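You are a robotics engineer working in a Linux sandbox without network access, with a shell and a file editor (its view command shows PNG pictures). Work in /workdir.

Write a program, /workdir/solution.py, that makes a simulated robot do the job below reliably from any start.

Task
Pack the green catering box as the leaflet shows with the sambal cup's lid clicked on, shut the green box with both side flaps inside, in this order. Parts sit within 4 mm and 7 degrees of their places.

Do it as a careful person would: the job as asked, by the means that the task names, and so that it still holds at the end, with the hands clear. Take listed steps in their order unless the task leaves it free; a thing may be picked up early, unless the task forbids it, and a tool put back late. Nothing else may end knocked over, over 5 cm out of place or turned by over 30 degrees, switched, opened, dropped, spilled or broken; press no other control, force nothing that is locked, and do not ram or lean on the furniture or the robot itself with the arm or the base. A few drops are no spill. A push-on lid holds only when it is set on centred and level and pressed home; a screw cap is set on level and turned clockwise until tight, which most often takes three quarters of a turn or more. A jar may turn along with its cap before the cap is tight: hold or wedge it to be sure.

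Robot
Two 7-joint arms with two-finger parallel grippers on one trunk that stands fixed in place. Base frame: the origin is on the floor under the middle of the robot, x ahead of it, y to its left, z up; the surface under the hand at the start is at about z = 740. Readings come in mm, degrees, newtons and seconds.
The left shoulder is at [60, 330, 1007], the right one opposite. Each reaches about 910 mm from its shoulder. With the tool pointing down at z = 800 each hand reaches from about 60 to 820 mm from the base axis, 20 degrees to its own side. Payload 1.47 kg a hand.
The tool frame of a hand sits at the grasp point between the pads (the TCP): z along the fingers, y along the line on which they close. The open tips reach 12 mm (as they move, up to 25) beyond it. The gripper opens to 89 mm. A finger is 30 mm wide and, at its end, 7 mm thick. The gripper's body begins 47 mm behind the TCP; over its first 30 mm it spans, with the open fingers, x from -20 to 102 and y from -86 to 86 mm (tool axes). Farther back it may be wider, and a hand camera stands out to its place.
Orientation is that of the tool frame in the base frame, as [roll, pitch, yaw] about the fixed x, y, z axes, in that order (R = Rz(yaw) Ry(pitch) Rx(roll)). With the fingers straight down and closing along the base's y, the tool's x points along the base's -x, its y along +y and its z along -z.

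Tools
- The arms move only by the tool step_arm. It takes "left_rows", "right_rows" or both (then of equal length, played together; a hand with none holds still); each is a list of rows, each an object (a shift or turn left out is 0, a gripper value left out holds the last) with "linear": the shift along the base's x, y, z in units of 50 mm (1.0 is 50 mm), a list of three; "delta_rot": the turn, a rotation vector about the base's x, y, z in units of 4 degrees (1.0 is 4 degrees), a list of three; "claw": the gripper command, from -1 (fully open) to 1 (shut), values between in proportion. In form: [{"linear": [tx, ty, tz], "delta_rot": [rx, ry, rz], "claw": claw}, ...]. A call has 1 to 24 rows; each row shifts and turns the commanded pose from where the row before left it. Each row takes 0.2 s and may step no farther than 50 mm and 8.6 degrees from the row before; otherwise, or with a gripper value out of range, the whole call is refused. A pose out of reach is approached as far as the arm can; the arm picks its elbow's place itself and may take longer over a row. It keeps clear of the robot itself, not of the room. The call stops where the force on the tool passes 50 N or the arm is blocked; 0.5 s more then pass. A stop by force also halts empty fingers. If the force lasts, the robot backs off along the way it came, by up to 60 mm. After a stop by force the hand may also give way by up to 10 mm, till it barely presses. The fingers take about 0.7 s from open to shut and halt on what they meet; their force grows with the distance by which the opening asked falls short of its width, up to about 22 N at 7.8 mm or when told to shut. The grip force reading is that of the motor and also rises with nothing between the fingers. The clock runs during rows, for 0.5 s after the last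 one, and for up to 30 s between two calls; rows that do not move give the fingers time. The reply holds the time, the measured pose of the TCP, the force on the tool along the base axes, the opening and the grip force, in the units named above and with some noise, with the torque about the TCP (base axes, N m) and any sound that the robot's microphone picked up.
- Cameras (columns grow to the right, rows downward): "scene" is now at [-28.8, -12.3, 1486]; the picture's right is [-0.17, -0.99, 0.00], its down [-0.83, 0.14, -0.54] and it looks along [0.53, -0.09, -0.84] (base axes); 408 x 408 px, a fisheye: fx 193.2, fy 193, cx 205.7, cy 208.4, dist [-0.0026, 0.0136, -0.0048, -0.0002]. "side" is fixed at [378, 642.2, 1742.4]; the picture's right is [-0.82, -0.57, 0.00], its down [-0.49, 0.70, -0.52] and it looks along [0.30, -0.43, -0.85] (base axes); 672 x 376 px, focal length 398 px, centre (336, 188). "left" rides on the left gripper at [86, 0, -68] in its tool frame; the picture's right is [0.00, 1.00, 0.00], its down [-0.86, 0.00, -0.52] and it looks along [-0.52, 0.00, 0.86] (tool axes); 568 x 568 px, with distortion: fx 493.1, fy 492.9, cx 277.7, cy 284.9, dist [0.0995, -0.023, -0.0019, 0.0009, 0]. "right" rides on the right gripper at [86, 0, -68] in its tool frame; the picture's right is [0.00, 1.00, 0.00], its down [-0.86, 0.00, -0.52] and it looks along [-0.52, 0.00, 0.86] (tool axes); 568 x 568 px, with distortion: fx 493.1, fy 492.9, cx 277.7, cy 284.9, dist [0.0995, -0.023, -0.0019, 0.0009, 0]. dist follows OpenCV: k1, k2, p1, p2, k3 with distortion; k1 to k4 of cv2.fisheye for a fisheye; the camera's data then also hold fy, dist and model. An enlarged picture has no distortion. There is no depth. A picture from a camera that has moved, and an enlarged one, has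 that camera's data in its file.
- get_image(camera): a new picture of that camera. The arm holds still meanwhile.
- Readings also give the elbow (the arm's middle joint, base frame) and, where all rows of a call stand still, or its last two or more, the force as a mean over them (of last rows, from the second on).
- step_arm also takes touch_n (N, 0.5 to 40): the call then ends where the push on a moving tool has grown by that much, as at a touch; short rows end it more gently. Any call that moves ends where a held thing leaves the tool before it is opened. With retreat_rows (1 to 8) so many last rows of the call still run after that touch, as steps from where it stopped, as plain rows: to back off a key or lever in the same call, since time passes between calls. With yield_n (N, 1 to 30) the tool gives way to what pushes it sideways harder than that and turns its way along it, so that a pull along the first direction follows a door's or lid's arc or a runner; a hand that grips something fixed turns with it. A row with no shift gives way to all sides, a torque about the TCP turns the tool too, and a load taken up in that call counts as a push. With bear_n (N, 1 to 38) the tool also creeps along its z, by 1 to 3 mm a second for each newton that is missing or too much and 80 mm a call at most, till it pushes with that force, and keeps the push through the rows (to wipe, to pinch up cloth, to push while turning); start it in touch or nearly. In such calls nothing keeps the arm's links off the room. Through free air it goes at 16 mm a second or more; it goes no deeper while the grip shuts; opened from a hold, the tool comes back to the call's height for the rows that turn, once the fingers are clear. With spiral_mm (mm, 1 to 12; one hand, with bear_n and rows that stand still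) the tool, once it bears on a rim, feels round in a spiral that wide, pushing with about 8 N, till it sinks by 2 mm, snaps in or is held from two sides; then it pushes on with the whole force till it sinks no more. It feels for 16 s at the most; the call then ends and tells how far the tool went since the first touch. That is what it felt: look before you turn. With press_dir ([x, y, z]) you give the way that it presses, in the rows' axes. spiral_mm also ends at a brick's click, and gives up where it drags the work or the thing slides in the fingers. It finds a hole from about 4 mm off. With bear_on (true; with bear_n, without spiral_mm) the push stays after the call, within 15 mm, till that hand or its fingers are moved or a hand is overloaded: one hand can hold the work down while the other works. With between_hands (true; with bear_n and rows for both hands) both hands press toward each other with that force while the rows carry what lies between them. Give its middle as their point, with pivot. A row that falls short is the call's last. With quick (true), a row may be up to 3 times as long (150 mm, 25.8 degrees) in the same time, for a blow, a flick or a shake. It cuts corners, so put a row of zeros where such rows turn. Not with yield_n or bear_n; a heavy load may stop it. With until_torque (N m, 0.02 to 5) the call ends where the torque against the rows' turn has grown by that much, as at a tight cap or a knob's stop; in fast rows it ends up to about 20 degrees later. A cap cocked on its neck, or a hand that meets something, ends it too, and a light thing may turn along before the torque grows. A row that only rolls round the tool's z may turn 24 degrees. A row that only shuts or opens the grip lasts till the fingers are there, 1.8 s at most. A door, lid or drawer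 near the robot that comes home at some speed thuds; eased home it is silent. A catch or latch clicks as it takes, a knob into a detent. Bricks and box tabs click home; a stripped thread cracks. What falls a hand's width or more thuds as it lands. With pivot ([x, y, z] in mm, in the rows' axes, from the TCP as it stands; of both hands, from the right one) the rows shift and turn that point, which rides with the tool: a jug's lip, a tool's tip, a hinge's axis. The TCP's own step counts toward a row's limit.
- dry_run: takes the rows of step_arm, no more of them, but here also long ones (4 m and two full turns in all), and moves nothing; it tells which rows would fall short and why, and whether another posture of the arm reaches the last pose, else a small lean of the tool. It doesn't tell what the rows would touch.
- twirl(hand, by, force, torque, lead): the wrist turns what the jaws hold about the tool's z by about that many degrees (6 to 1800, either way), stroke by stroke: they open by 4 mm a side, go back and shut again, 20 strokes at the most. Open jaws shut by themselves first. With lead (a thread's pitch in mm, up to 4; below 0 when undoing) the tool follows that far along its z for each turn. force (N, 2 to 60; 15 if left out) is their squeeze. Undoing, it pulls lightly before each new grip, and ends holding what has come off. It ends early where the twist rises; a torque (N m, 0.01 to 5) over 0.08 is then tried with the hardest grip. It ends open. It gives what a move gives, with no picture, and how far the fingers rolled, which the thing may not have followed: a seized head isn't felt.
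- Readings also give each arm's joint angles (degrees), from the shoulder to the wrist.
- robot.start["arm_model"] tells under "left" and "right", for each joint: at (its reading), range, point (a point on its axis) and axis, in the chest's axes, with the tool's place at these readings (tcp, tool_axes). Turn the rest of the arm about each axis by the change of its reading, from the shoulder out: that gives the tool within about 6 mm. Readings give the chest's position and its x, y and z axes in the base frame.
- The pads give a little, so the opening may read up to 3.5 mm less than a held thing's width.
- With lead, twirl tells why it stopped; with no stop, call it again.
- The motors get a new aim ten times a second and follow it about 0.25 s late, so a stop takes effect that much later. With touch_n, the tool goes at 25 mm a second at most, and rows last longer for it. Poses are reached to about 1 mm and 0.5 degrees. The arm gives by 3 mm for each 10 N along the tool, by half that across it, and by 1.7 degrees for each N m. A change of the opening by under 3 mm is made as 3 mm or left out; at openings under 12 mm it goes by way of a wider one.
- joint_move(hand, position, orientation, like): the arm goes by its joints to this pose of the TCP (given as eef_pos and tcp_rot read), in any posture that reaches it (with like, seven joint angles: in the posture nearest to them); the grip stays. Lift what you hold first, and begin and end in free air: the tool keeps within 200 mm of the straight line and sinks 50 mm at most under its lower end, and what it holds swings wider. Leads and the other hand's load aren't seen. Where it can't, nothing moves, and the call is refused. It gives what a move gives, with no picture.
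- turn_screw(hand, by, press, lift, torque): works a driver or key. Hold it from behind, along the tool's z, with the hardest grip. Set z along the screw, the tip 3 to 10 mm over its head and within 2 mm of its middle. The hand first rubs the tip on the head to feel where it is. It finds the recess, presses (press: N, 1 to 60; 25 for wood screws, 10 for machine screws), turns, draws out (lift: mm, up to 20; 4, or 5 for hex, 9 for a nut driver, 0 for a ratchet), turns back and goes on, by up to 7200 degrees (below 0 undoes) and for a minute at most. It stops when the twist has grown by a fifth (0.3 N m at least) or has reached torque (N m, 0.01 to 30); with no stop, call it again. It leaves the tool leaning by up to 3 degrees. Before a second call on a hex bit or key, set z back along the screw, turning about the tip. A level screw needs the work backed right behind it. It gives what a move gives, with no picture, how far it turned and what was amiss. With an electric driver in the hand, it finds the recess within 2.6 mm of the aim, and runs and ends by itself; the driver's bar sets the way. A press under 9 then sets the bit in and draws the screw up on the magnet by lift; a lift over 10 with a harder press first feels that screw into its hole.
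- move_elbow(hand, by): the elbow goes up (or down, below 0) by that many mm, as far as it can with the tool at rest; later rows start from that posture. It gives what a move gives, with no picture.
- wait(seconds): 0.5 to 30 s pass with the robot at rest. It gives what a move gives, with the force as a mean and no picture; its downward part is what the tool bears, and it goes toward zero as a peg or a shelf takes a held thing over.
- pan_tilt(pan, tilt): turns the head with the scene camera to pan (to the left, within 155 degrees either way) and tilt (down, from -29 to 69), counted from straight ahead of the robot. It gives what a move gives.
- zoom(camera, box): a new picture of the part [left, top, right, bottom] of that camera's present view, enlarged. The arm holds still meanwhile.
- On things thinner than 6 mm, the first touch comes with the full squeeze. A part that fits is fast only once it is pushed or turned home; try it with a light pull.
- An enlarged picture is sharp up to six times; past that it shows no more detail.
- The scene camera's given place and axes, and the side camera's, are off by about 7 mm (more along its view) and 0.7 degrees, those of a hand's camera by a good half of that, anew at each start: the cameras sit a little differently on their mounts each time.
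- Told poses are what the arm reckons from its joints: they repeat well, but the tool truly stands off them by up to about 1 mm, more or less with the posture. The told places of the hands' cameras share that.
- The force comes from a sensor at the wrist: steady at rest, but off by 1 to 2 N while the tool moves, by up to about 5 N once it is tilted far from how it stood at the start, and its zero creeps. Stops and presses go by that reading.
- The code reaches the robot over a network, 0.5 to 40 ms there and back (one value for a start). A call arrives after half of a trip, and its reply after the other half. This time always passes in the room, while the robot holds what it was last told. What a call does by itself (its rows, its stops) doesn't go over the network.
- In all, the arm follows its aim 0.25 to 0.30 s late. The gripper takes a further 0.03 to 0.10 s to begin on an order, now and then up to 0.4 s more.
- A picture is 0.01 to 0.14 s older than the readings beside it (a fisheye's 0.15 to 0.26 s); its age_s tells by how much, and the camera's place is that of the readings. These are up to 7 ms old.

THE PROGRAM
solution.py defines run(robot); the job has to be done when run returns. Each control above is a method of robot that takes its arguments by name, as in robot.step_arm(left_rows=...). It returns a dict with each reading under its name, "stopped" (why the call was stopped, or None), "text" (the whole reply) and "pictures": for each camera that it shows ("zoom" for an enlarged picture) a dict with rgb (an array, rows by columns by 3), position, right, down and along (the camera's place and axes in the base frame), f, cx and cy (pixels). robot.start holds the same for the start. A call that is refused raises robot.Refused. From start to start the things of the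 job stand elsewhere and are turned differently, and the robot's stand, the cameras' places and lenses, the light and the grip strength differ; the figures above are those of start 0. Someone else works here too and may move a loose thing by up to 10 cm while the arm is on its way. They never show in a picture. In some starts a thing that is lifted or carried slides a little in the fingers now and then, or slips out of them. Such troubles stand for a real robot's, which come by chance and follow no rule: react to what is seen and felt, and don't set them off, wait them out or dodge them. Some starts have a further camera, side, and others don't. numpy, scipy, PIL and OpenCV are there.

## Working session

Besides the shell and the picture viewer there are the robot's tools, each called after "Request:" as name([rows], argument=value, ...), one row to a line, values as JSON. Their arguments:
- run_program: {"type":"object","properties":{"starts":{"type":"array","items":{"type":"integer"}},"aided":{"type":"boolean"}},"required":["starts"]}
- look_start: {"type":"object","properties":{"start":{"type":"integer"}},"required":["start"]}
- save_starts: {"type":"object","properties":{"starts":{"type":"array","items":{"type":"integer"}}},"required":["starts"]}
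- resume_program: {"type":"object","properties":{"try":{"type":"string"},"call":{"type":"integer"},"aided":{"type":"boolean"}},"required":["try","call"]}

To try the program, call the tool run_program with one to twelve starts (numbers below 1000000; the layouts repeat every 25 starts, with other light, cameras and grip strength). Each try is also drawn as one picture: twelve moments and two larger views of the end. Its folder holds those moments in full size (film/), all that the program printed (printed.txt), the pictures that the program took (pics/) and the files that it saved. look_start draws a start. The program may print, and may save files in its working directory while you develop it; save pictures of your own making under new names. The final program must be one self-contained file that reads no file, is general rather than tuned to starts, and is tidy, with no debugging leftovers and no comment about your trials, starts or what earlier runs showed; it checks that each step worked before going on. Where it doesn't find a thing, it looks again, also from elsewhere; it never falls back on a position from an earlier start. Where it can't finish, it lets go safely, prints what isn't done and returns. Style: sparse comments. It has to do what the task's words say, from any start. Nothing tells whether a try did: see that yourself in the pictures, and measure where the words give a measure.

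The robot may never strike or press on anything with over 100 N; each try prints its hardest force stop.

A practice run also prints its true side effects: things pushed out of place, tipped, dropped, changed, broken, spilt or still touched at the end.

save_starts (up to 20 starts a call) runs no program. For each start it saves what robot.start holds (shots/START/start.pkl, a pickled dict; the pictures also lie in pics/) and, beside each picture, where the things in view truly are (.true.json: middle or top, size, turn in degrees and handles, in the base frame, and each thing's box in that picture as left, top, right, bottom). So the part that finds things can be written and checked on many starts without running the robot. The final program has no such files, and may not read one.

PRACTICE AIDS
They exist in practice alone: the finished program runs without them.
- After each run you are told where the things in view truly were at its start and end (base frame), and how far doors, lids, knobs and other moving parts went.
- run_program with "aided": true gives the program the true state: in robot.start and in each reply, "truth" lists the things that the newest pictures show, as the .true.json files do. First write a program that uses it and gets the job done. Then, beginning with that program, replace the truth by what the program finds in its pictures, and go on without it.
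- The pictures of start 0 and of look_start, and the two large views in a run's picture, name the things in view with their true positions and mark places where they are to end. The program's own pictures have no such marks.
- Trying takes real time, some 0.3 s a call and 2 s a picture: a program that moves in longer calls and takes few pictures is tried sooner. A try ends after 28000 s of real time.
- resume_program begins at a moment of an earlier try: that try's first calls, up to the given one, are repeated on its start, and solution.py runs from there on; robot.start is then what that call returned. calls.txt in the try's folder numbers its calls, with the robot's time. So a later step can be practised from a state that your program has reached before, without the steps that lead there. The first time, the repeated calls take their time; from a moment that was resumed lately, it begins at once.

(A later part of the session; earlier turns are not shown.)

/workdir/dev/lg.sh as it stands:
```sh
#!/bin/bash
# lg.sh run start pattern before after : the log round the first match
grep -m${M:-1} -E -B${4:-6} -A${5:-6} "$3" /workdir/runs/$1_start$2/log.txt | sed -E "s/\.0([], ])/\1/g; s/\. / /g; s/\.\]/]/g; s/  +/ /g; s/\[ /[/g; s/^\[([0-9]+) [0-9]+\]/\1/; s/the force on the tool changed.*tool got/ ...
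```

```bash
cd /workdir; dev/lg.sh 048 42 "TROUBLE" 9 3; echo;  M=3 dev/lg.sh 048 42 "TROUBLE in take" 7 0
```

```text
242 held 67 err [-1.4 -1.7 0.4] tilt 0 44.6 28.1 J3 5.9
242 fit cap [67] 0.85 moved 0.8 err [-1.8 -1.2 0.8] 
242 fit box [67] 0.61 moved 1 err [-1.9 -1.4 -0.5] 0.4 [106.1 0.8 1.5]
242 fit cup [67] 0.87 moved 0.3 err [-2.4 -0.8 1 ] 
244 held 68 err [-2.3 -0.9 0.2] tilt 0 44.6 26.8 J3 5.9
244 fit cap [68] 0.84 moved 0.4 err [-2.5 -0.8 0.5] 
245 put right
245 click right
253 creep 1 True 7 [0.5 0.1 -5.9] [0.1 0 1.8] 
346 TROUBLE in click the cap does not go over the rim
346 TROUBLE in put the cap does not go over the rim

477 STOP step_arm stopped in row 1 (right hand): the held thing left the tool l[-6,-18,0,102,13,96,86] r[4,57,-3,61,2,62,149]
477 grip 21.5 21.4 0.0
479 grip 30 29.7 0.0
480 grip 20.2 20.5 1.7
482 grip 30 30.4 0.1
483 STOP step_arm stopped in row 1 (right hand): the held thing left the tool l[-6,-18,0,102,13,96,86] r[4,57,-3,61,2,62,149]
483 grip 18.9 19.5 2.6
486 TROUBLE in take the tofu is not between the fingers
--
506 fit drumstick [95, 96] 0.94 moved 0 err [-0.7 -1.3 -0 ] -0.4 
506 fit rice [95, 96] 0.64 moved 0 err [-1.3 -1 1 ] 0 
506 fit cap [95, 96] 0.90 moved 0 err [-1.5 -1.5 -0 ] 
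506 pack tofu
506 take tofu
509 fit tofu [97] 0.59 moved 0.4 err [0.3 -0.5 -3.5] -0 
512 fit tofu [98] 0.46 moved 3.4 err [1.2 2.8 -3.5] -0.1 
512 TROUBLE in take the tofu is not where it was
--
545 fit tofu [110] 0.42 moved 0.9 err [1.7 3.2 -3.5] 0.5 
546 grip 30 30 0.1
547 grip 21.5 22.1 0.4
549 grip 30 30 0.1
550 grip 20.2 20.5 0.7
552 grip 30 30.4 0.2
553 grip 18.9 19.1 2.5
556 TROUBLE in take the tofu is not between the fingers
```

```bash
cd /workdir && wc -l src/*.py && cat dev.sh mk.sh
```

```text
  171 src/a_geom.py
  161 src/b_arm.py
  199 src/c_things.py
  251 src/d_sight.py
  214 src/e_eyes.py
  293 src/f_plan.py
  671 src/g_job.py
 1960 total
#!/bin/bash
cd /workdir; cat src/*.py dev/wrap.py "$@" > solution.py; python3 -m py_compile solution.py
#!/bin/bash
cd /workdir; cat "$@" > solution.py; python3 -m py_compile solution.py
```

```bash
cd /workdir && cat src/g_job.py
```

```text
# ---------------------------------------------------------------- the job

SEEN = 0.5
HOLLOW_SEEN = 0.14
TRIES = 8
PATIENCE = 4500
SLIPPED = 'left the tool'
NEAR_VIEWS = slice(2, 6)


class Job:
    def __init__(self, robot):
        self.rig, self.scene = Rig(robot), Scene()
        self.arms, self.eyes = self.rig.arms, Eyes(self.rig, self.scene)
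        self.overview, self.lost = [], []

    # ------------------------------------------------------------ getting about

    def obstacles(self, arm):
        return self.scene.obstacles() + carried(arm.other.pose, hand_blocks(OPEN) + arm.other.burden)

    def follow(self, paths, **options):
        """Plays the arms' paths. Where a load is said to have slipped but is still there, it goes on."""
        while True:
            stopped = self.rig.play({arm: np.array([arm.pose, *poses]) for arm, poses in paths.items()}, **options)
            if not stopped or SLIPPED not in stopped:
                return stopped
            for arm in paths:
                self.check_load(arm)
            row = np.argmin(sum(np.array([apart(pose, arm.pose) + 4 * norm(turn_between(pose, arm.pose)) for pose in poses])
                                for arm, poses in paths.items()))
            paths = {arm: poses[row:] for arm, poses in paths.items()}

    def step(self, arm, *stops, step=40.0, **options):
        self.unhindered(self.follow({arm: arm.path([arm.pose, *stops], step)[1:]}, **options))

    def unhindered(self, stopped):
        if stopped:
            raise Trouble(stopped)

    def settle(self, arm, goal):
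        for _ in range(3):
            if apart(arm.pose, goal) > 0.3:
                self.step(arm, goal)

    def swing(self, arm, goal):
        self.unhindered(arm.swing(goal, arm.solve(goal)[0][0]))

    def straighten(self, arm):
        """Turns the elbow back upright, in steps so small that the tool stays where it is."""
        pose, joints = arm.pose, arm.read('joint angles')[None]
        for swivel in np.linspace(joints[0, 2], 0, int(abs(joints[0, 2]) + 17) // 13)[1:]:
            joints[0, 2] = swivel
            joints = arm.converge(joints, pose[None], 10)[0]
            if arm.swing(pose, joints[0]):
                self.check_load(arm)

    def lead(self, arm, *stops):
        """Goes through the stops in straight lines, with the elbow kept up."""
        poses = arm.path([arm.pose, *stops], 28 if arm.load else 40)[1:]
        while len(poses):
            self.straighten(arm)
            rows = arm.steady_rows(poses)
            self.unhindered(self.follow({arm: poses[:rows]}))
            poses = poses[rows:]
        self.straighten(arm)

    def travel(self, arm, *goals, alone=True):
        """Goes to the first of the goals that can be reached: with a load low and level, without one by the joints."""
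        if alone:
            self.park(arm.other)
        obstacles, body = self.obstacles(arm), hand_blocks(arm.width) + arm.burden
        for (margin, spare), goal in itertools.product(((10, 0), (4, -4)), np.array(goals)[arm.solve(goals)[1]][:4]):
            if not arm.load and can_swing(arm, goal, obstacles):
                return self.swing(arm, goal)
            stops = route(arm, arm.pose, goal, body, obstacles, self.scene.at.get('box', shift(450)) if arm.load else None, margin, spare)
            if stops and arm.load:
                return self.lead(arm, *stops)
            while stops:
                k = next((k for k in reversed(range(len(stops))) if can_swing(arm, stops[k], obstacles)), None)
                self.lead(arm, stops[0]) if k is None else self.swing(arm, stops[k])
                stops = stops[(k or 0) + 1:]
            if stops is not None:
                return None
        if arm.load or not alone or apart(arm.pose, arm.rest) < 20:
            if arm.pose[2, 3] > TABLE + 330 or not arm.solve(raised(arm.pose, 40), -25)[1][0]:
                raise Trouble(f'the {arm.name} hand has no free way')
            self.step(arm, raised(arm.pose, 40), step=20, touch_n=5)
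            return self.travel(arm, *goals, alone=alone)
        self.park(arm)
        return self.travel(arm, *goals)

    def park(self, arm):
        if apart(arm.pose, arm.rest) > 20:
            self.travel(arm, arm.rest, alone=False)

    def back_off(self, arm):
        height = TABLE + HOVER + 45 - arm.pose[2, 3]
        if height > 5:
            self.step(arm, raised(arm.pose, height), step=20)

    def creep(self, arm, depth, idle, done, steps=25):
        """Goes down by depth a step, or up, without dragging sideways, until done(force) holds."""
        start = arm.pose
        for _ in range(steps):
            force = arm.force - idle
            if done(force[2]):
                return True
            self.step(arm, shift(*0.1 * force[:2], arm.pose[2, 3] - start[2, 3] - depth) @ start)
        return False

    # ------------------------------------------------------------ looking

    def middle(self, name):
        return middle(name, self.scene.at[name])

    def look(self, arm, point, distance=300, slant=0, turn=0, screens=()):
        """A picture of a point from about that side, past the screens if that can be done."""
        tries = itertools.product((0, 50, 110), (0, 8, -8, 16, 26), (0, 25, -25, 50, -50, 80, -80))
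        poses = np.array([viewpoint(point, distance + d, arm.azimuth(point) + turn + t, slant + s)
                          for d, s, t in sorted(tries, key=lambda k: k[0] / 4 + 2 * abs(k[1]) + abs(k[2]) / 3)])
        obstacles = self.scene.obstacles()
        poses = [pose for pose in poses[arm.solve(poses, SPARE)[1]] if clearance(carried(pose, hand_blocks(OPEN)), obstacles, 40) > 30]
        if not poses:
            raise Trouble(f'the {arm.name} camera cannot get there')
        self.travel(arm, *sorted(poses, key=lambda pose: hidden(screens, np.array([point]), (pose @ MOUNT)[:3, 3])[0]))
        if arm.width < OPEN - 5:
            arm.grip(OPEN)
        return self.eyes.snap(arm)

    def survey(self):
        """Looks over the table, the far side first: that draws the elbows in, away from the wall."""
        left, right = self.arms
        views = self.overview = []
        stations = [(arm, viewpoint([x, arm.side * y, TABLE], 500, 0, slant))
                    for x, y, slant in ((690, 280, 3), (590, 280, 12), (420, 250, 0)) for arm in self.arms]
        for arm, pose in stations + [(left, viewpoint([450, 0, TABLE], 500, -30)), (right, viewpoint([720, 0, TABLE], 480, 25, 5))]:
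            if len(views) >= len(stations):
                self.swing(arm.other, arm.other.rest)
            self.swing(arm, pose)
            views.append(self.eyes.snap(arm))
        self.eyes.balance(views)
        self.eyes.calibrate(views[NEAR_VIEWS], {})
        for _ in range(2):
            for name in THINGS:
                if name not in self.scene.at:
                    self.accept(name, self.eyes.search(name, views)[0], 0.6)
            self.eyes.calibrate(views[NEAR_VIEWS], {name: views for name in self.scene.at if name != 'rice'})
        for name in THINGS:
            if name not in self.scene.at:
                self.hunt(name, np.array([560, 0, TABLE]))
        self.scene.dishes = [block((-72, 72), (-72, 72), (-4, 8), self.scene.at[name]) for name in FOODS]
        self.rig.wall = min(NEAREST_WALL, *(pose[1, 3] - 110 for pose in self.scene.at.values()))

    def free_arm(self, point):
        """The empty hand that is best placed to look at a point."""
        return min(self.arms, key=lambda arm: 1e4 * bool(arm.load) - arm.side * point[1] + 0.15 * norm(arm.pose[:3, 3] - point))

    def hunt(self, name, around):
        """Looks for a thing from ever more places, beginning at around."""
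        spots = [np.array([x, y, TABLE]) for x in (400, 570, 740) for y in range(-450, 451, 180)]
        spots.sort(key=lambda spot: norm(spot - around))
        views, allowed, best = [], np.ones(GRID.shape[:2], bool), NO_FIT
        screens = carried(self.scene.at['box'], self.scene.shape('box')) if name != 'box' and 'box' in self.scene.at else []
        for spot, slant in [(around, 25), (around, 0)] + list(zip(spots, itertools.cycle((0, 25)))):
            with contextlib.suppress(Trouble):
                views.append(self.look(self.free_arm(spot), [*spot[:2], TABLE + 15], 420, slant, 0, screens))
            if len(views) < 2:
                continue
            fit = self.eyes.search(name, views, [np.eye(4)] + LYING.get(name, []) * (name == 'cup'), allowed=allowed)[0]
            if name == 'box':
                guesses = [pose for pose in (fit.pose, self.scene.at.get(name)) if pose is not None]
                fit = max([fit] + [self.eyes.fit_box(views, pose) for pose in guesses], key=lambda fit: fit.agreement * min(fit.shown, 0.6))
            elif fit.agreement > 0.2:
                allowed &= norm(GRID - middle(name, fit.pose)[:2]) > 25
                fit = self.examine(name, middle(name, fit.pose), screens)
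            best = max(best, fit, key=lambda fit: fit.agreement)
            if self.accept(name, best, 0.65 - 0.01 * len(views), hinges=name == 'box'):
                return
        raise Trouble(f'the {name} was not found')

    def examine(self, name, point, screens):
        """Looks closely, from several sides, at what may be the thing."""
        arm, views = self.free_arm(point), []
        for slant, turn in ((35, -80), (38, 0), (35, 80), (0, 0)):
            with contextlib.suppress(Trouble):
                views.append(self.look(arm, point, 240 + SIZE[name][0] / 2, slant, turn, screens))
        fit = self.eyes.locate(name, views, point)
        if name == 'cap' and fit.agreement > SEEN and max(self.eyes.hollow_up(views, fit.pose), default=0) > HOLLOW_SEEN:
            return fit._replace(pose=fit.pose @ shift(z=10) @ ry(180))
        return fit

    def accept(self, name, fit, enough=SEEN, hinges=False):
        if fit.agreement > enough:
            self.scene.move(name, fit.pose)
            self.scene.hinges = fit.hinges if hinges else self.scene.hinges
            self.lost = [other for other in self.lost if other != name]
        return fit.agreement > enough

    def update(self, name, views, spread=UPRIGHT, enough=SEEN):
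        """Corrects the belief about a thing; False if the views do not show it there."""
        return self.accept(name, self.eyes.fit(name, views, self.scene.at[name], spread), enough)

    def miss(self, name, complaint='is not where it was'):
        self.lost.append(name)
        return Trouble(f'the {name} {complaint}')

    def register(self, view):
        """Brings the box and all that is in it into line with a near view."""
        return self.accept('box', self.eyes.fit('box', [view], self.scene.at['box'], NEARBY, riders=self.scene.contents()), 0.35)

    def look_into_box(self):
        point = self.middle('box') - (20, 0, 0)
        arm = min(self.arms, key=lambda arm: 1e4 * bool(arm.load) + norm(arm.pose[:3, 3] - point))
        return [self.look(arm, point, 280, slant, turn * arm.side) for slant, turn in ((20, -25), (0, 30))]

    def inspect(self):
        """Takes stock of the box and of what is in it."""
        views, at = self.look_into_box(), self.scene.at
        if not self.update('box', views):
            raise self.miss('box')
        for view in views:
            view.tool = at['box'] @ inv(self.eyes.fit('box', [view], at['box'], NEARBY).pose) @ view.tool
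        contents = self.scene.contents()
        for name in contents:
            if name == 'liner' and len(contents) > 1:
                self.update(name, views, NEARBY, 0.3)
            elif not (name == 'cup' and self.scene.capped or self.update(name, views)):
                self.lost.append(name)

    def look_round_box(self):
        """Finds how the box stands and how far its lid and flaps are turned."""
        first = self.free_arm(self.middle('box'))
        views = [self.look(arm, self.middle('box'), 380, 0, turn) for arm in (first, first.other) for turn in (-70, 0, 70)]
        if not self.accept('box', self.eyes.fit_box(views, self.scene.at['box']), hinges=True):
            raise self.miss('box')
        return views

    # ------------------------------------------------------------ handling

    def check_load(self, arm, view=None):
        """Makes sure that what a hand should hold is still in it."""
        if not arm.load:
            return
        name, pose = arm.load.name, arm.pose @ arm.load.pose
        if name in FOODS:
            view = view or self.eyes.snap(arm)
            held = self.eyes.fit(name, [view], view.tool @ arm.load.pose, BETWEEN_PADS, axes=view.tool).agreement > 0.25
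        else:
            held = arm.width > (arm.load.way.grip.width + 2 * arm.load.way.grip.squeeze) / 3
        if not held:
            arm.load = None
            self.scene.fallen.add(name)
            self.scene.move(name, raised(level(pose), TABLE - pose[2, 3]))
            if self.scene.inside(name) and apart(self.scene.at[name], self.scene.target(name)) < 35:
                self.scene.move(name, self.scene.target(name))
            raise self.miss(name, 'slipped out of the fingers')

    def close_on(self, arm, name, grip):
        """Shuts the fingers on a thing, on food no harder than it needs; False if it is not between them."""
        thicker = name == 'tofu' and name in self.scene.fallen  # it may lie with its thicker side across
        for more in (2.2, 0, -1.3, -2.6)[1 - thicker:] if name in FOODS else (0,):
            if name == 'tofu' or more:  # from afar the fingers would overshoot
                arm.grip(grip.release + 2)
            arm.grip(grip.squeeze + more)
            self.rig.call('wait', seconds=0.5)
            if arm.read('finger_force') > 2:
                break
        if name in FOODS:
            return abs(arm.width - grip.width) < 3.5 and arm.read('finger_force') > 0.5
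        return (grip.width + 2 * grip.squeeze) / 3 < arm.width < grip.width + 3

    def take(self, name, way):
        """Grips a thing where it lies."""
        arm, hold, at = way.arm, way.turn @ way.grasp, self.scene.at
        inside, before = self.scene.inside(name), at[name]

        def see(views):
            if inside:
                self.register(views[0])
            if not self.update(name, views, enough=0.35 if name in self.scene.fallen else SEEN) or apart(before, at[name]) > 10:
                raise self.miss(name)

        views = []
        if not inside:
            views.append(self.look(arm, self.middle(name), 400 if name == 'box' else 300, 25 if tilt_of(at[name] @ hold) < 165 else 0,
                                   0, self.scene.blocks(name)))
            see(views)
        arm.grip(way.grip.approach)
        self.scene.failed.append(at[name] @ hold)
        self.travel(arm, hover(at[name], hold, way.out))
        see([self.eyes.snap(arm)] + (views if name == 'box' or tilt_of(at[name] @ hold) < 140 else []))
        goal = at[name] @ hold
        self.step(arm, shift(*45 * way.out) @ goal)
< truncated lines 297-358 >
...me, arm.load.way.grip, self.aim(arm, spot)
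        if name == 'cap' and spot is None and not self.scene.clicked:
            self.click(arm, goal)
        else:
            stopped = self.follow({arm: arm.path([arm.pose, goal], 10)[1:]}, touch_n=5)
            if arm.pose[2, 3] - goal[2, 3] > (8 if spot is None else 20):
                self.unhindered(stopped)
        self.scene.move(name, self.scene.target(name) if spot is None else spot)
        arm.grip(grip.release if spot is None else max(grip.approach, min(grip.release + 10, OPEN)))
        arm.load = None
        self.step(arm, arm.pose @ shift(z=-12), raised(arm.pose @ shift(z=-12), HOVER - 12), step=20)

    def click(self, arm, goal):
        """Feels for the cup's rim with the cap, finds where the cap drops over it, and presses it home."""
        self.step(arm, raised(goal, 12) @ shift(5))
        idle = arm.force
        if not self.creep(arm, 1, idle, lambda force: force > 1.5, 12):
            raise Trouble('the cap does not meet the cup')
        rim = arm.pose[2, 3]
        for x, y, _ in np.vstack([(0, 0, 0), ring(1.7, 0, 7)[[0, 3, 4, 1, 6, 2, 5]], ring(3.3, 0, 11)]):
            over = shift(*rz(yaw_of(goal))[:2, :2] @ (x, y), rim + 1.5 - goal[2, 3]) @ goal
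            self.step(arm, raised(arm.pose, 4 * (arm.force[2] - idle[2] > 1)), over)
            self.settle(arm, over)
            self.step(arm, raised(over, -4))
            if arm.pose[2, 3] < rim - 1.5 and arm.force[2] - idle[2] < 2:
                break
        else:
            raise Trouble('the cap does not go over the rim')
        self.press_home(arm, idle, 19)

    def press_home(self, arm, idle, most):
        self.rig.heard = ''
        self.creep(arm, 1.5, idle, lambda force: force > most or 'snap' in self.rig.heard)
        self.creep(arm, -2, idle, lambda force: force < 2.5)
        self.scene.clicked = 'snap' in self.rig.heard

    def plan(self, name, goal):
        if name in ('box', 'liner') or self.scene.stands(name):
            return best_transfer(self.arms, self.scene, name, goal) or best_transfer(self.arms, self.scene, name, goal, 3)
        return None

    def move(self, name, way, spot):
        self.take(name, way)
        self.bring(way.arm, spot)
        self.put(way.arm, spot)

    def carry(self, name, spot=None):
        """Takes a thing to its place, or else to a spot on the table; if need be, by way of other spots."""
        goal = self.scene.target(name) if spot is None else spot
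        for _ in range(5):
            way = self.plan(name, goal)
            if way:
                return self.move(name, way, spot)
            if not self.set_aside(name, goal) and not self.rescue(name):
                break
        raise self.miss(name, 'is out of reach')

    def set_aside(self, name, goal=None, reserved=()):
        """Puts a thing on a free spot, from where it can go to its goal; False if there is none."""
        found = []
        if name in ('box', 'liner') or self.scene.stands(name) and can_pick(self.arms, self.scene, name):
            for spot in side_spots(self.scene, name, reserved)[:150]:
                way = best_transfer(self.arms, self.scene, name, spot)
                onward = way and (goal is None or best_transfer(self.arms, self.scene.after(name, spot), name, goal))
                if onward:
                    found.append((way.cost + (goal is not None and onward.cost) + 2 * len(found), len(found), way, spot))
                    if min(found)[0] < 15 + 6 * len(found):
                        break
        if found:
            self.move(name, *min(found)[2:])
        return bool(found)

    def rescue(self, name):
        """Gets a thing that lies on its side, or in a tight place, upright onto the free table; False if it cannot."""
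        plan = name in STEADY and rescue_plan(self.arms, self.scene, name)
        if plan:
            self.move(name, *plan)
            self.hunt(name, self.middle(name))
        return bool(plan)

    def nudge(self, name):
        """Takes a thing that is nearly in its place, and shifts it there."""
        ways = transfers(self.arms, self.scene, name, self.scene.target(name), 1)
        if ways:
            self.take(name, ways[0])
            self.settle(ways[0].arm, raised(self.aim(ways[0].arm, None), 1.5))
            self.put(ways[0].arm)
        return bool(ways)

    def rest_fingers(self, name):
        """Brings the shut fingers down to just above a thing in the box. Returns the arm, if one can."""
        way = finger_rest(self.arms, self.scene, name)
        if not way:
            return None
        arm, pose = way
        arm.grip(0)
        self.travel(arm, raised(pose, TABLE + HOVER + 10 - pose[2, 3] + tip(0)))
        if not self.follow({arm: arm.path([arm.pose, raised(pose, 5)], 10)[1:]}, touch_n=2):
            self.settle(arm, raised(pose, 5))
        return arm

    def lift_fingers(self, arm):
        self.step(arm, raised(arm.pose, 6), raised(arm.pose, 60), step=20)

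    def slide(self, name):
        """Rests the shut fingers lightly on a thing in the box, and draws it to its place."""
        arm = self.rest_fingers(name)
        if arm:
            if self.creep(arm, 0.9, arm.force, lambda force: force > (1.2 if name == 'tofu' else 2), 14):
                (offset, turn), centre = self.scene.remedy(name), shift(*self.middle(name))
                self.unhindered(self.follow({arm: [shift(*k * offset) @ centre @ rz(k * turn) @ inv(centre) @ arm.pose
                                                   for k in np.linspace(0, 1, 6)[1:]]}))
            self.lift_fingers(arm)
        return bool(arm)

    def press_cap(self):
        """Presses on the middle of a cap that lies on the cup but has not clicked."""
        arm = self.rest_fingers('cap')
        if arm:
            self.press_home(arm, arm.force, 30)
            self.lift_fingers(arm)

    def insist(self, action):
        """Repeats an action until it works, taking stock anew after each mishap."""
        for attempt in range(TRIES):
            try:
                if attempt:
                    self.recover()
                return action()
            except Trouble as trouble:
                if attempt == TRIES - 1 or self.rig.state['time'] > PATIENCE:
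                    raise
                print(f'Trying again: {trouble}')

    def unload(self, arm):
        """Puts a load back where it came from, or else sets it down on whatever lies below."""
        with contextlib.suppress(Trouble):
            if arm.load and arm.load.way.out is UP:
                self.bring(arm, arm.load.origin)
                self.put(arm, arm.load.origin)
        if arm.load:
            name, pose, grip = arm.load.name, arm.pose @ arm.load.pose, arm.load.way.grip
            self.follow({arm: arm.path([arm.pose, raised(arm.pose, TABLE - pose[2, 3])], 15)[1:]}, touch_n=3)
            self.scene.move(name, arm.pose @ arm.load.pose)
            self.lost.append(name)
            arm.grip(grip.approach)
            arm.load = None
            self.back_off(arm)

    def recover(self):
        for arm in self.arms:
            self.back_off(arm)
        for arm in self.arms:
            self.unload(arm)
        for name in sorted(set(self.lost), key=lambda name: (name != 'box', self.lost.index(name))):
            self.hunt(name, self.middle(name))
        if self.scene.contents() and max(self.scene.hinges[1:]) < 20:
            self.inspect()

    # ------------------------------------------------------------ the steps

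    def set_box(self):
        """Stands the box where both hands can shut it."""
        choices = []
        for spot, in_way in itertools.islice(box_spots(self.arms, self.scene), 5):
            if spot is self.scene.at['box'] or transfers(self.arms, self.scene, 'box', spot, enough=1) or in_way:
                hard = 0 if in_way else hard_things(self.arms, self.scene, spot)
                choices.append((hard + 1.5 * len(in_way), len(choices), spot, in_way))
                if not hard:
                    break
        if not choices:
            raise Trouble('there is no room for the box')
        spot, in_way = min(choices)[2:]
        stays = spot is self.scene.at['box']
        for name in in_way:
            if not self.set_aside(name, reserved=box_room(spot, self.scene.hinges[0])):
                self.rescue(name)
                raise Trouble(f'the {name} is in the way of the box')
        if not stays:
            self.carry('box', spot)

    def measure_box(self):
        """Looks at the box from all round with both hands, which also tells better how their cameras sit."""
        lid, views = self.scene.hinges[0], self.look_round_box()
        if self.scene.hinges[0] > lid + 6:
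            self.set_box()
            views = self.look_round_box()
        still = [name for name in ('liner', 'cap', 'cup', 'tofu', 'drumstick')
                 if self.eyes.fit(name, self.overview, self.scene.at[name], NEARBY).agreement > SEEN]
        self.eyes.calibrate(views + self.overview[NEAR_VIEWS], {'box': views, **{name: self.overview for name in still}})

    def correct(self, name):
        """Sets right a thing that sits off its place in the box; False if there is nothing to be done."""
        shifted, turned = self.scene.error(name)
        if name == 'liner':
            return self.scene.contents() == [name] and (shifted > 1.6 or turned > 1.2) and self.nudge(name)
        if name in FOODS and turned > 4.5 and self.nudge(name):
            return True
        offset, turn = self.scene.remedy(name)
        return name != 'cup' and (norm(offset) > 1.7 or abs(turn) > 3.5) and self.slide(name)

    def pack(self, name):
        """Puts a thing in its place, and sees that all in the box sits well."""
        due = ORDER[:ORDER.index(name) + 1]
        for thing in due:
            if not self.scene.packed(thing):
                self.carry(thing)
                self.inspect()
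                if thing == 'cap' and self.scene.capped and not self.scene.clicked:
                    self.press_cap()
                    self.inspect()
        for attempt in range(4):
            for thing in due:
                if thing in self.lost or not self.scene.packed(thing):
                    raise Trouble(f'the {thing} is not in its place')
            if attempt == 3 or not [thing for thing in due if self.correct(thing)]:
                break
            self.inspect()

    def fold_flap(self, arm):
        """Straddles a flap with the fingers and turns it in."""
        scene, hinge = self.scene, 1 + (arm.side < 0)
        box, lid, fold = scene.at['box'], scene.hinges[0], scene.hinges[hinge]
        arm.grip(34)
        self.travel(arm, box @ fork(-arm.side, lid, fold, 34, 70), alone=False)
        fit = self.eyes.fit('box', [self.eyes.snap(arm)], box, NEARBY)
        if fit.agreement < 0.3:
            raise self.miss('box')
        self.step(arm, box @ fork(-arm.side, lid, fold, 34), step=20, touch_n=4)
        arm.grip(3.5)
        self.unhindered(self.follow({arm: [box @ fork(-arm.side, lid, f) for f in np.linspace(fold, FOLDED, 15)]}))
        scene.hinges[hinge] = FOLDED

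    def tuck_in(self):
        """Folds both flaps and lowers the lid until they are inside the box."""
        (left, right), box, lid = self.arms, self.scene.at['box'], self.scene.hinges[0]
        try:
            self.fold_flap(left)
            left.grip(12)
            self.step(left, box @ fork(-1, lid, FOLDED, 12, aside=4.25))
            self.fold_flap(right)
            idle = right.force
            right.grip(0)
            if right.read('finger_force') < 10:
                right.grip(12)
                right.grip(0)
            if right.width < 0.15 or not self.creep(right, 1, idle, lambda force: force > 5, 8):
                raise Trouble('the flap is not between the fingers')
            angle, lower = lid, 0.0
            for angles in np.linspace(lid, HALF_SHUT, 21)[1:].reshape(5, 4):  # the pinching hand keeps the box down on the table
                sunk = (box @ fork(1, angle, FOLDED))[2, 3] - right.pose[2, 3] + lower
                self.unhindered(self.follow({left: [box @ fork(-1, a, FOLDED, 12, aside=4.25) for a in angles],
                                             right: [raised(box, -sunk) @ fork(1, a, FOLDED) for a in angles]}))
                self.scene.hinges[0] = angle = angles[-1]
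                lower = np.clip((6 + idle[2] - right.force[2]) / 3, -1.5, 1.5)
        finally:
            self.unfork()

    def unfork(self):
        """Draws both hands off the flaps."""
        box, lid = self.scene.at['box'], self.scene.hinges[0]
        for arm in self.arms:
            if apart(arm.pose, arm.rest) > 20 and arm.width < 14:
                arm.grip(14)
        self.scene.hinges[1:] = np.minimum(self.scene.hinges[1:], 92 if lid < 65 else SPRUNG)
        for arm in self.arms:
            if apart(arm.pose, arm.rest) > 20:
                clear = arm.pose @ shift(z=-80)
                self.step(arm, clear, *[box @ lid_frame(a) @ inv(box @ lid_frame(lid)) @ clear
                                        for a in np.linspace(lid, max(lid, 85), 3)[1:]], step=20)
                self.park(arm)

    def press_lid(self):
        arm, box = self.rig.right, self.scene.at['box']
        arm.grip(0)
        way = [box @ shift(*apply(lid_frame(a), (0, -125, 0))) @ pinch((0, 15.5, 0), 90, 0, 0) for a in np.linspace(70, 2, 18)]
        self.travel(arm, way[0])
        idle = arm.force
        self.unhindered(self.follow({arm: way[1:]}))
        self.creep(arm, 1.5, idle, lambda force: force > 3, 8)
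        self.scene.hinges[:] = 0, 97, 97
        self.back_off(arm)

    def shut(self):
        self.look_round_box()
        if self.scene.hinges[0] > 80:
            self.tuck_in()
            self.look_round_box()
        if self.scene.hinges[0] > 65 or min(self.scene.hinges[1:]) < 80:
            raise Trouble('the flaps are not both inside')
        self.press_lid()
        self.look_round_box()
        if self.scene.hinges[0] > 4:
            raise Trouble('the lid stands open')

    def withdraw(self):
        """Lets go of whatever is held, and takes both hands clear."""
        for action, arm in itertools.product((self.back_off, self.unload, self.park), self.arms):
            with contextlib.suppress(Trouble):
                action(arm)


def run(robot):
    job = Job(robot)
    steps = {'find the things': job.survey, 'stand the box ready': job.set_box, 'measure the box': job.measure_box,
             **{f'pack the {name}': functools.partial(job.pack, name) for name in ORDER}, 'shut the box': job.shut}
    try:
        for title in list(steps):
            job.insist(steps[title])
            del steps[title]
        print('The box is packed and shut.')
    except Trouble as trouble:
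        print(f'Giving up: {trouble}. Not done: {", ".join(steps)}.')
    job.withdraw()
```

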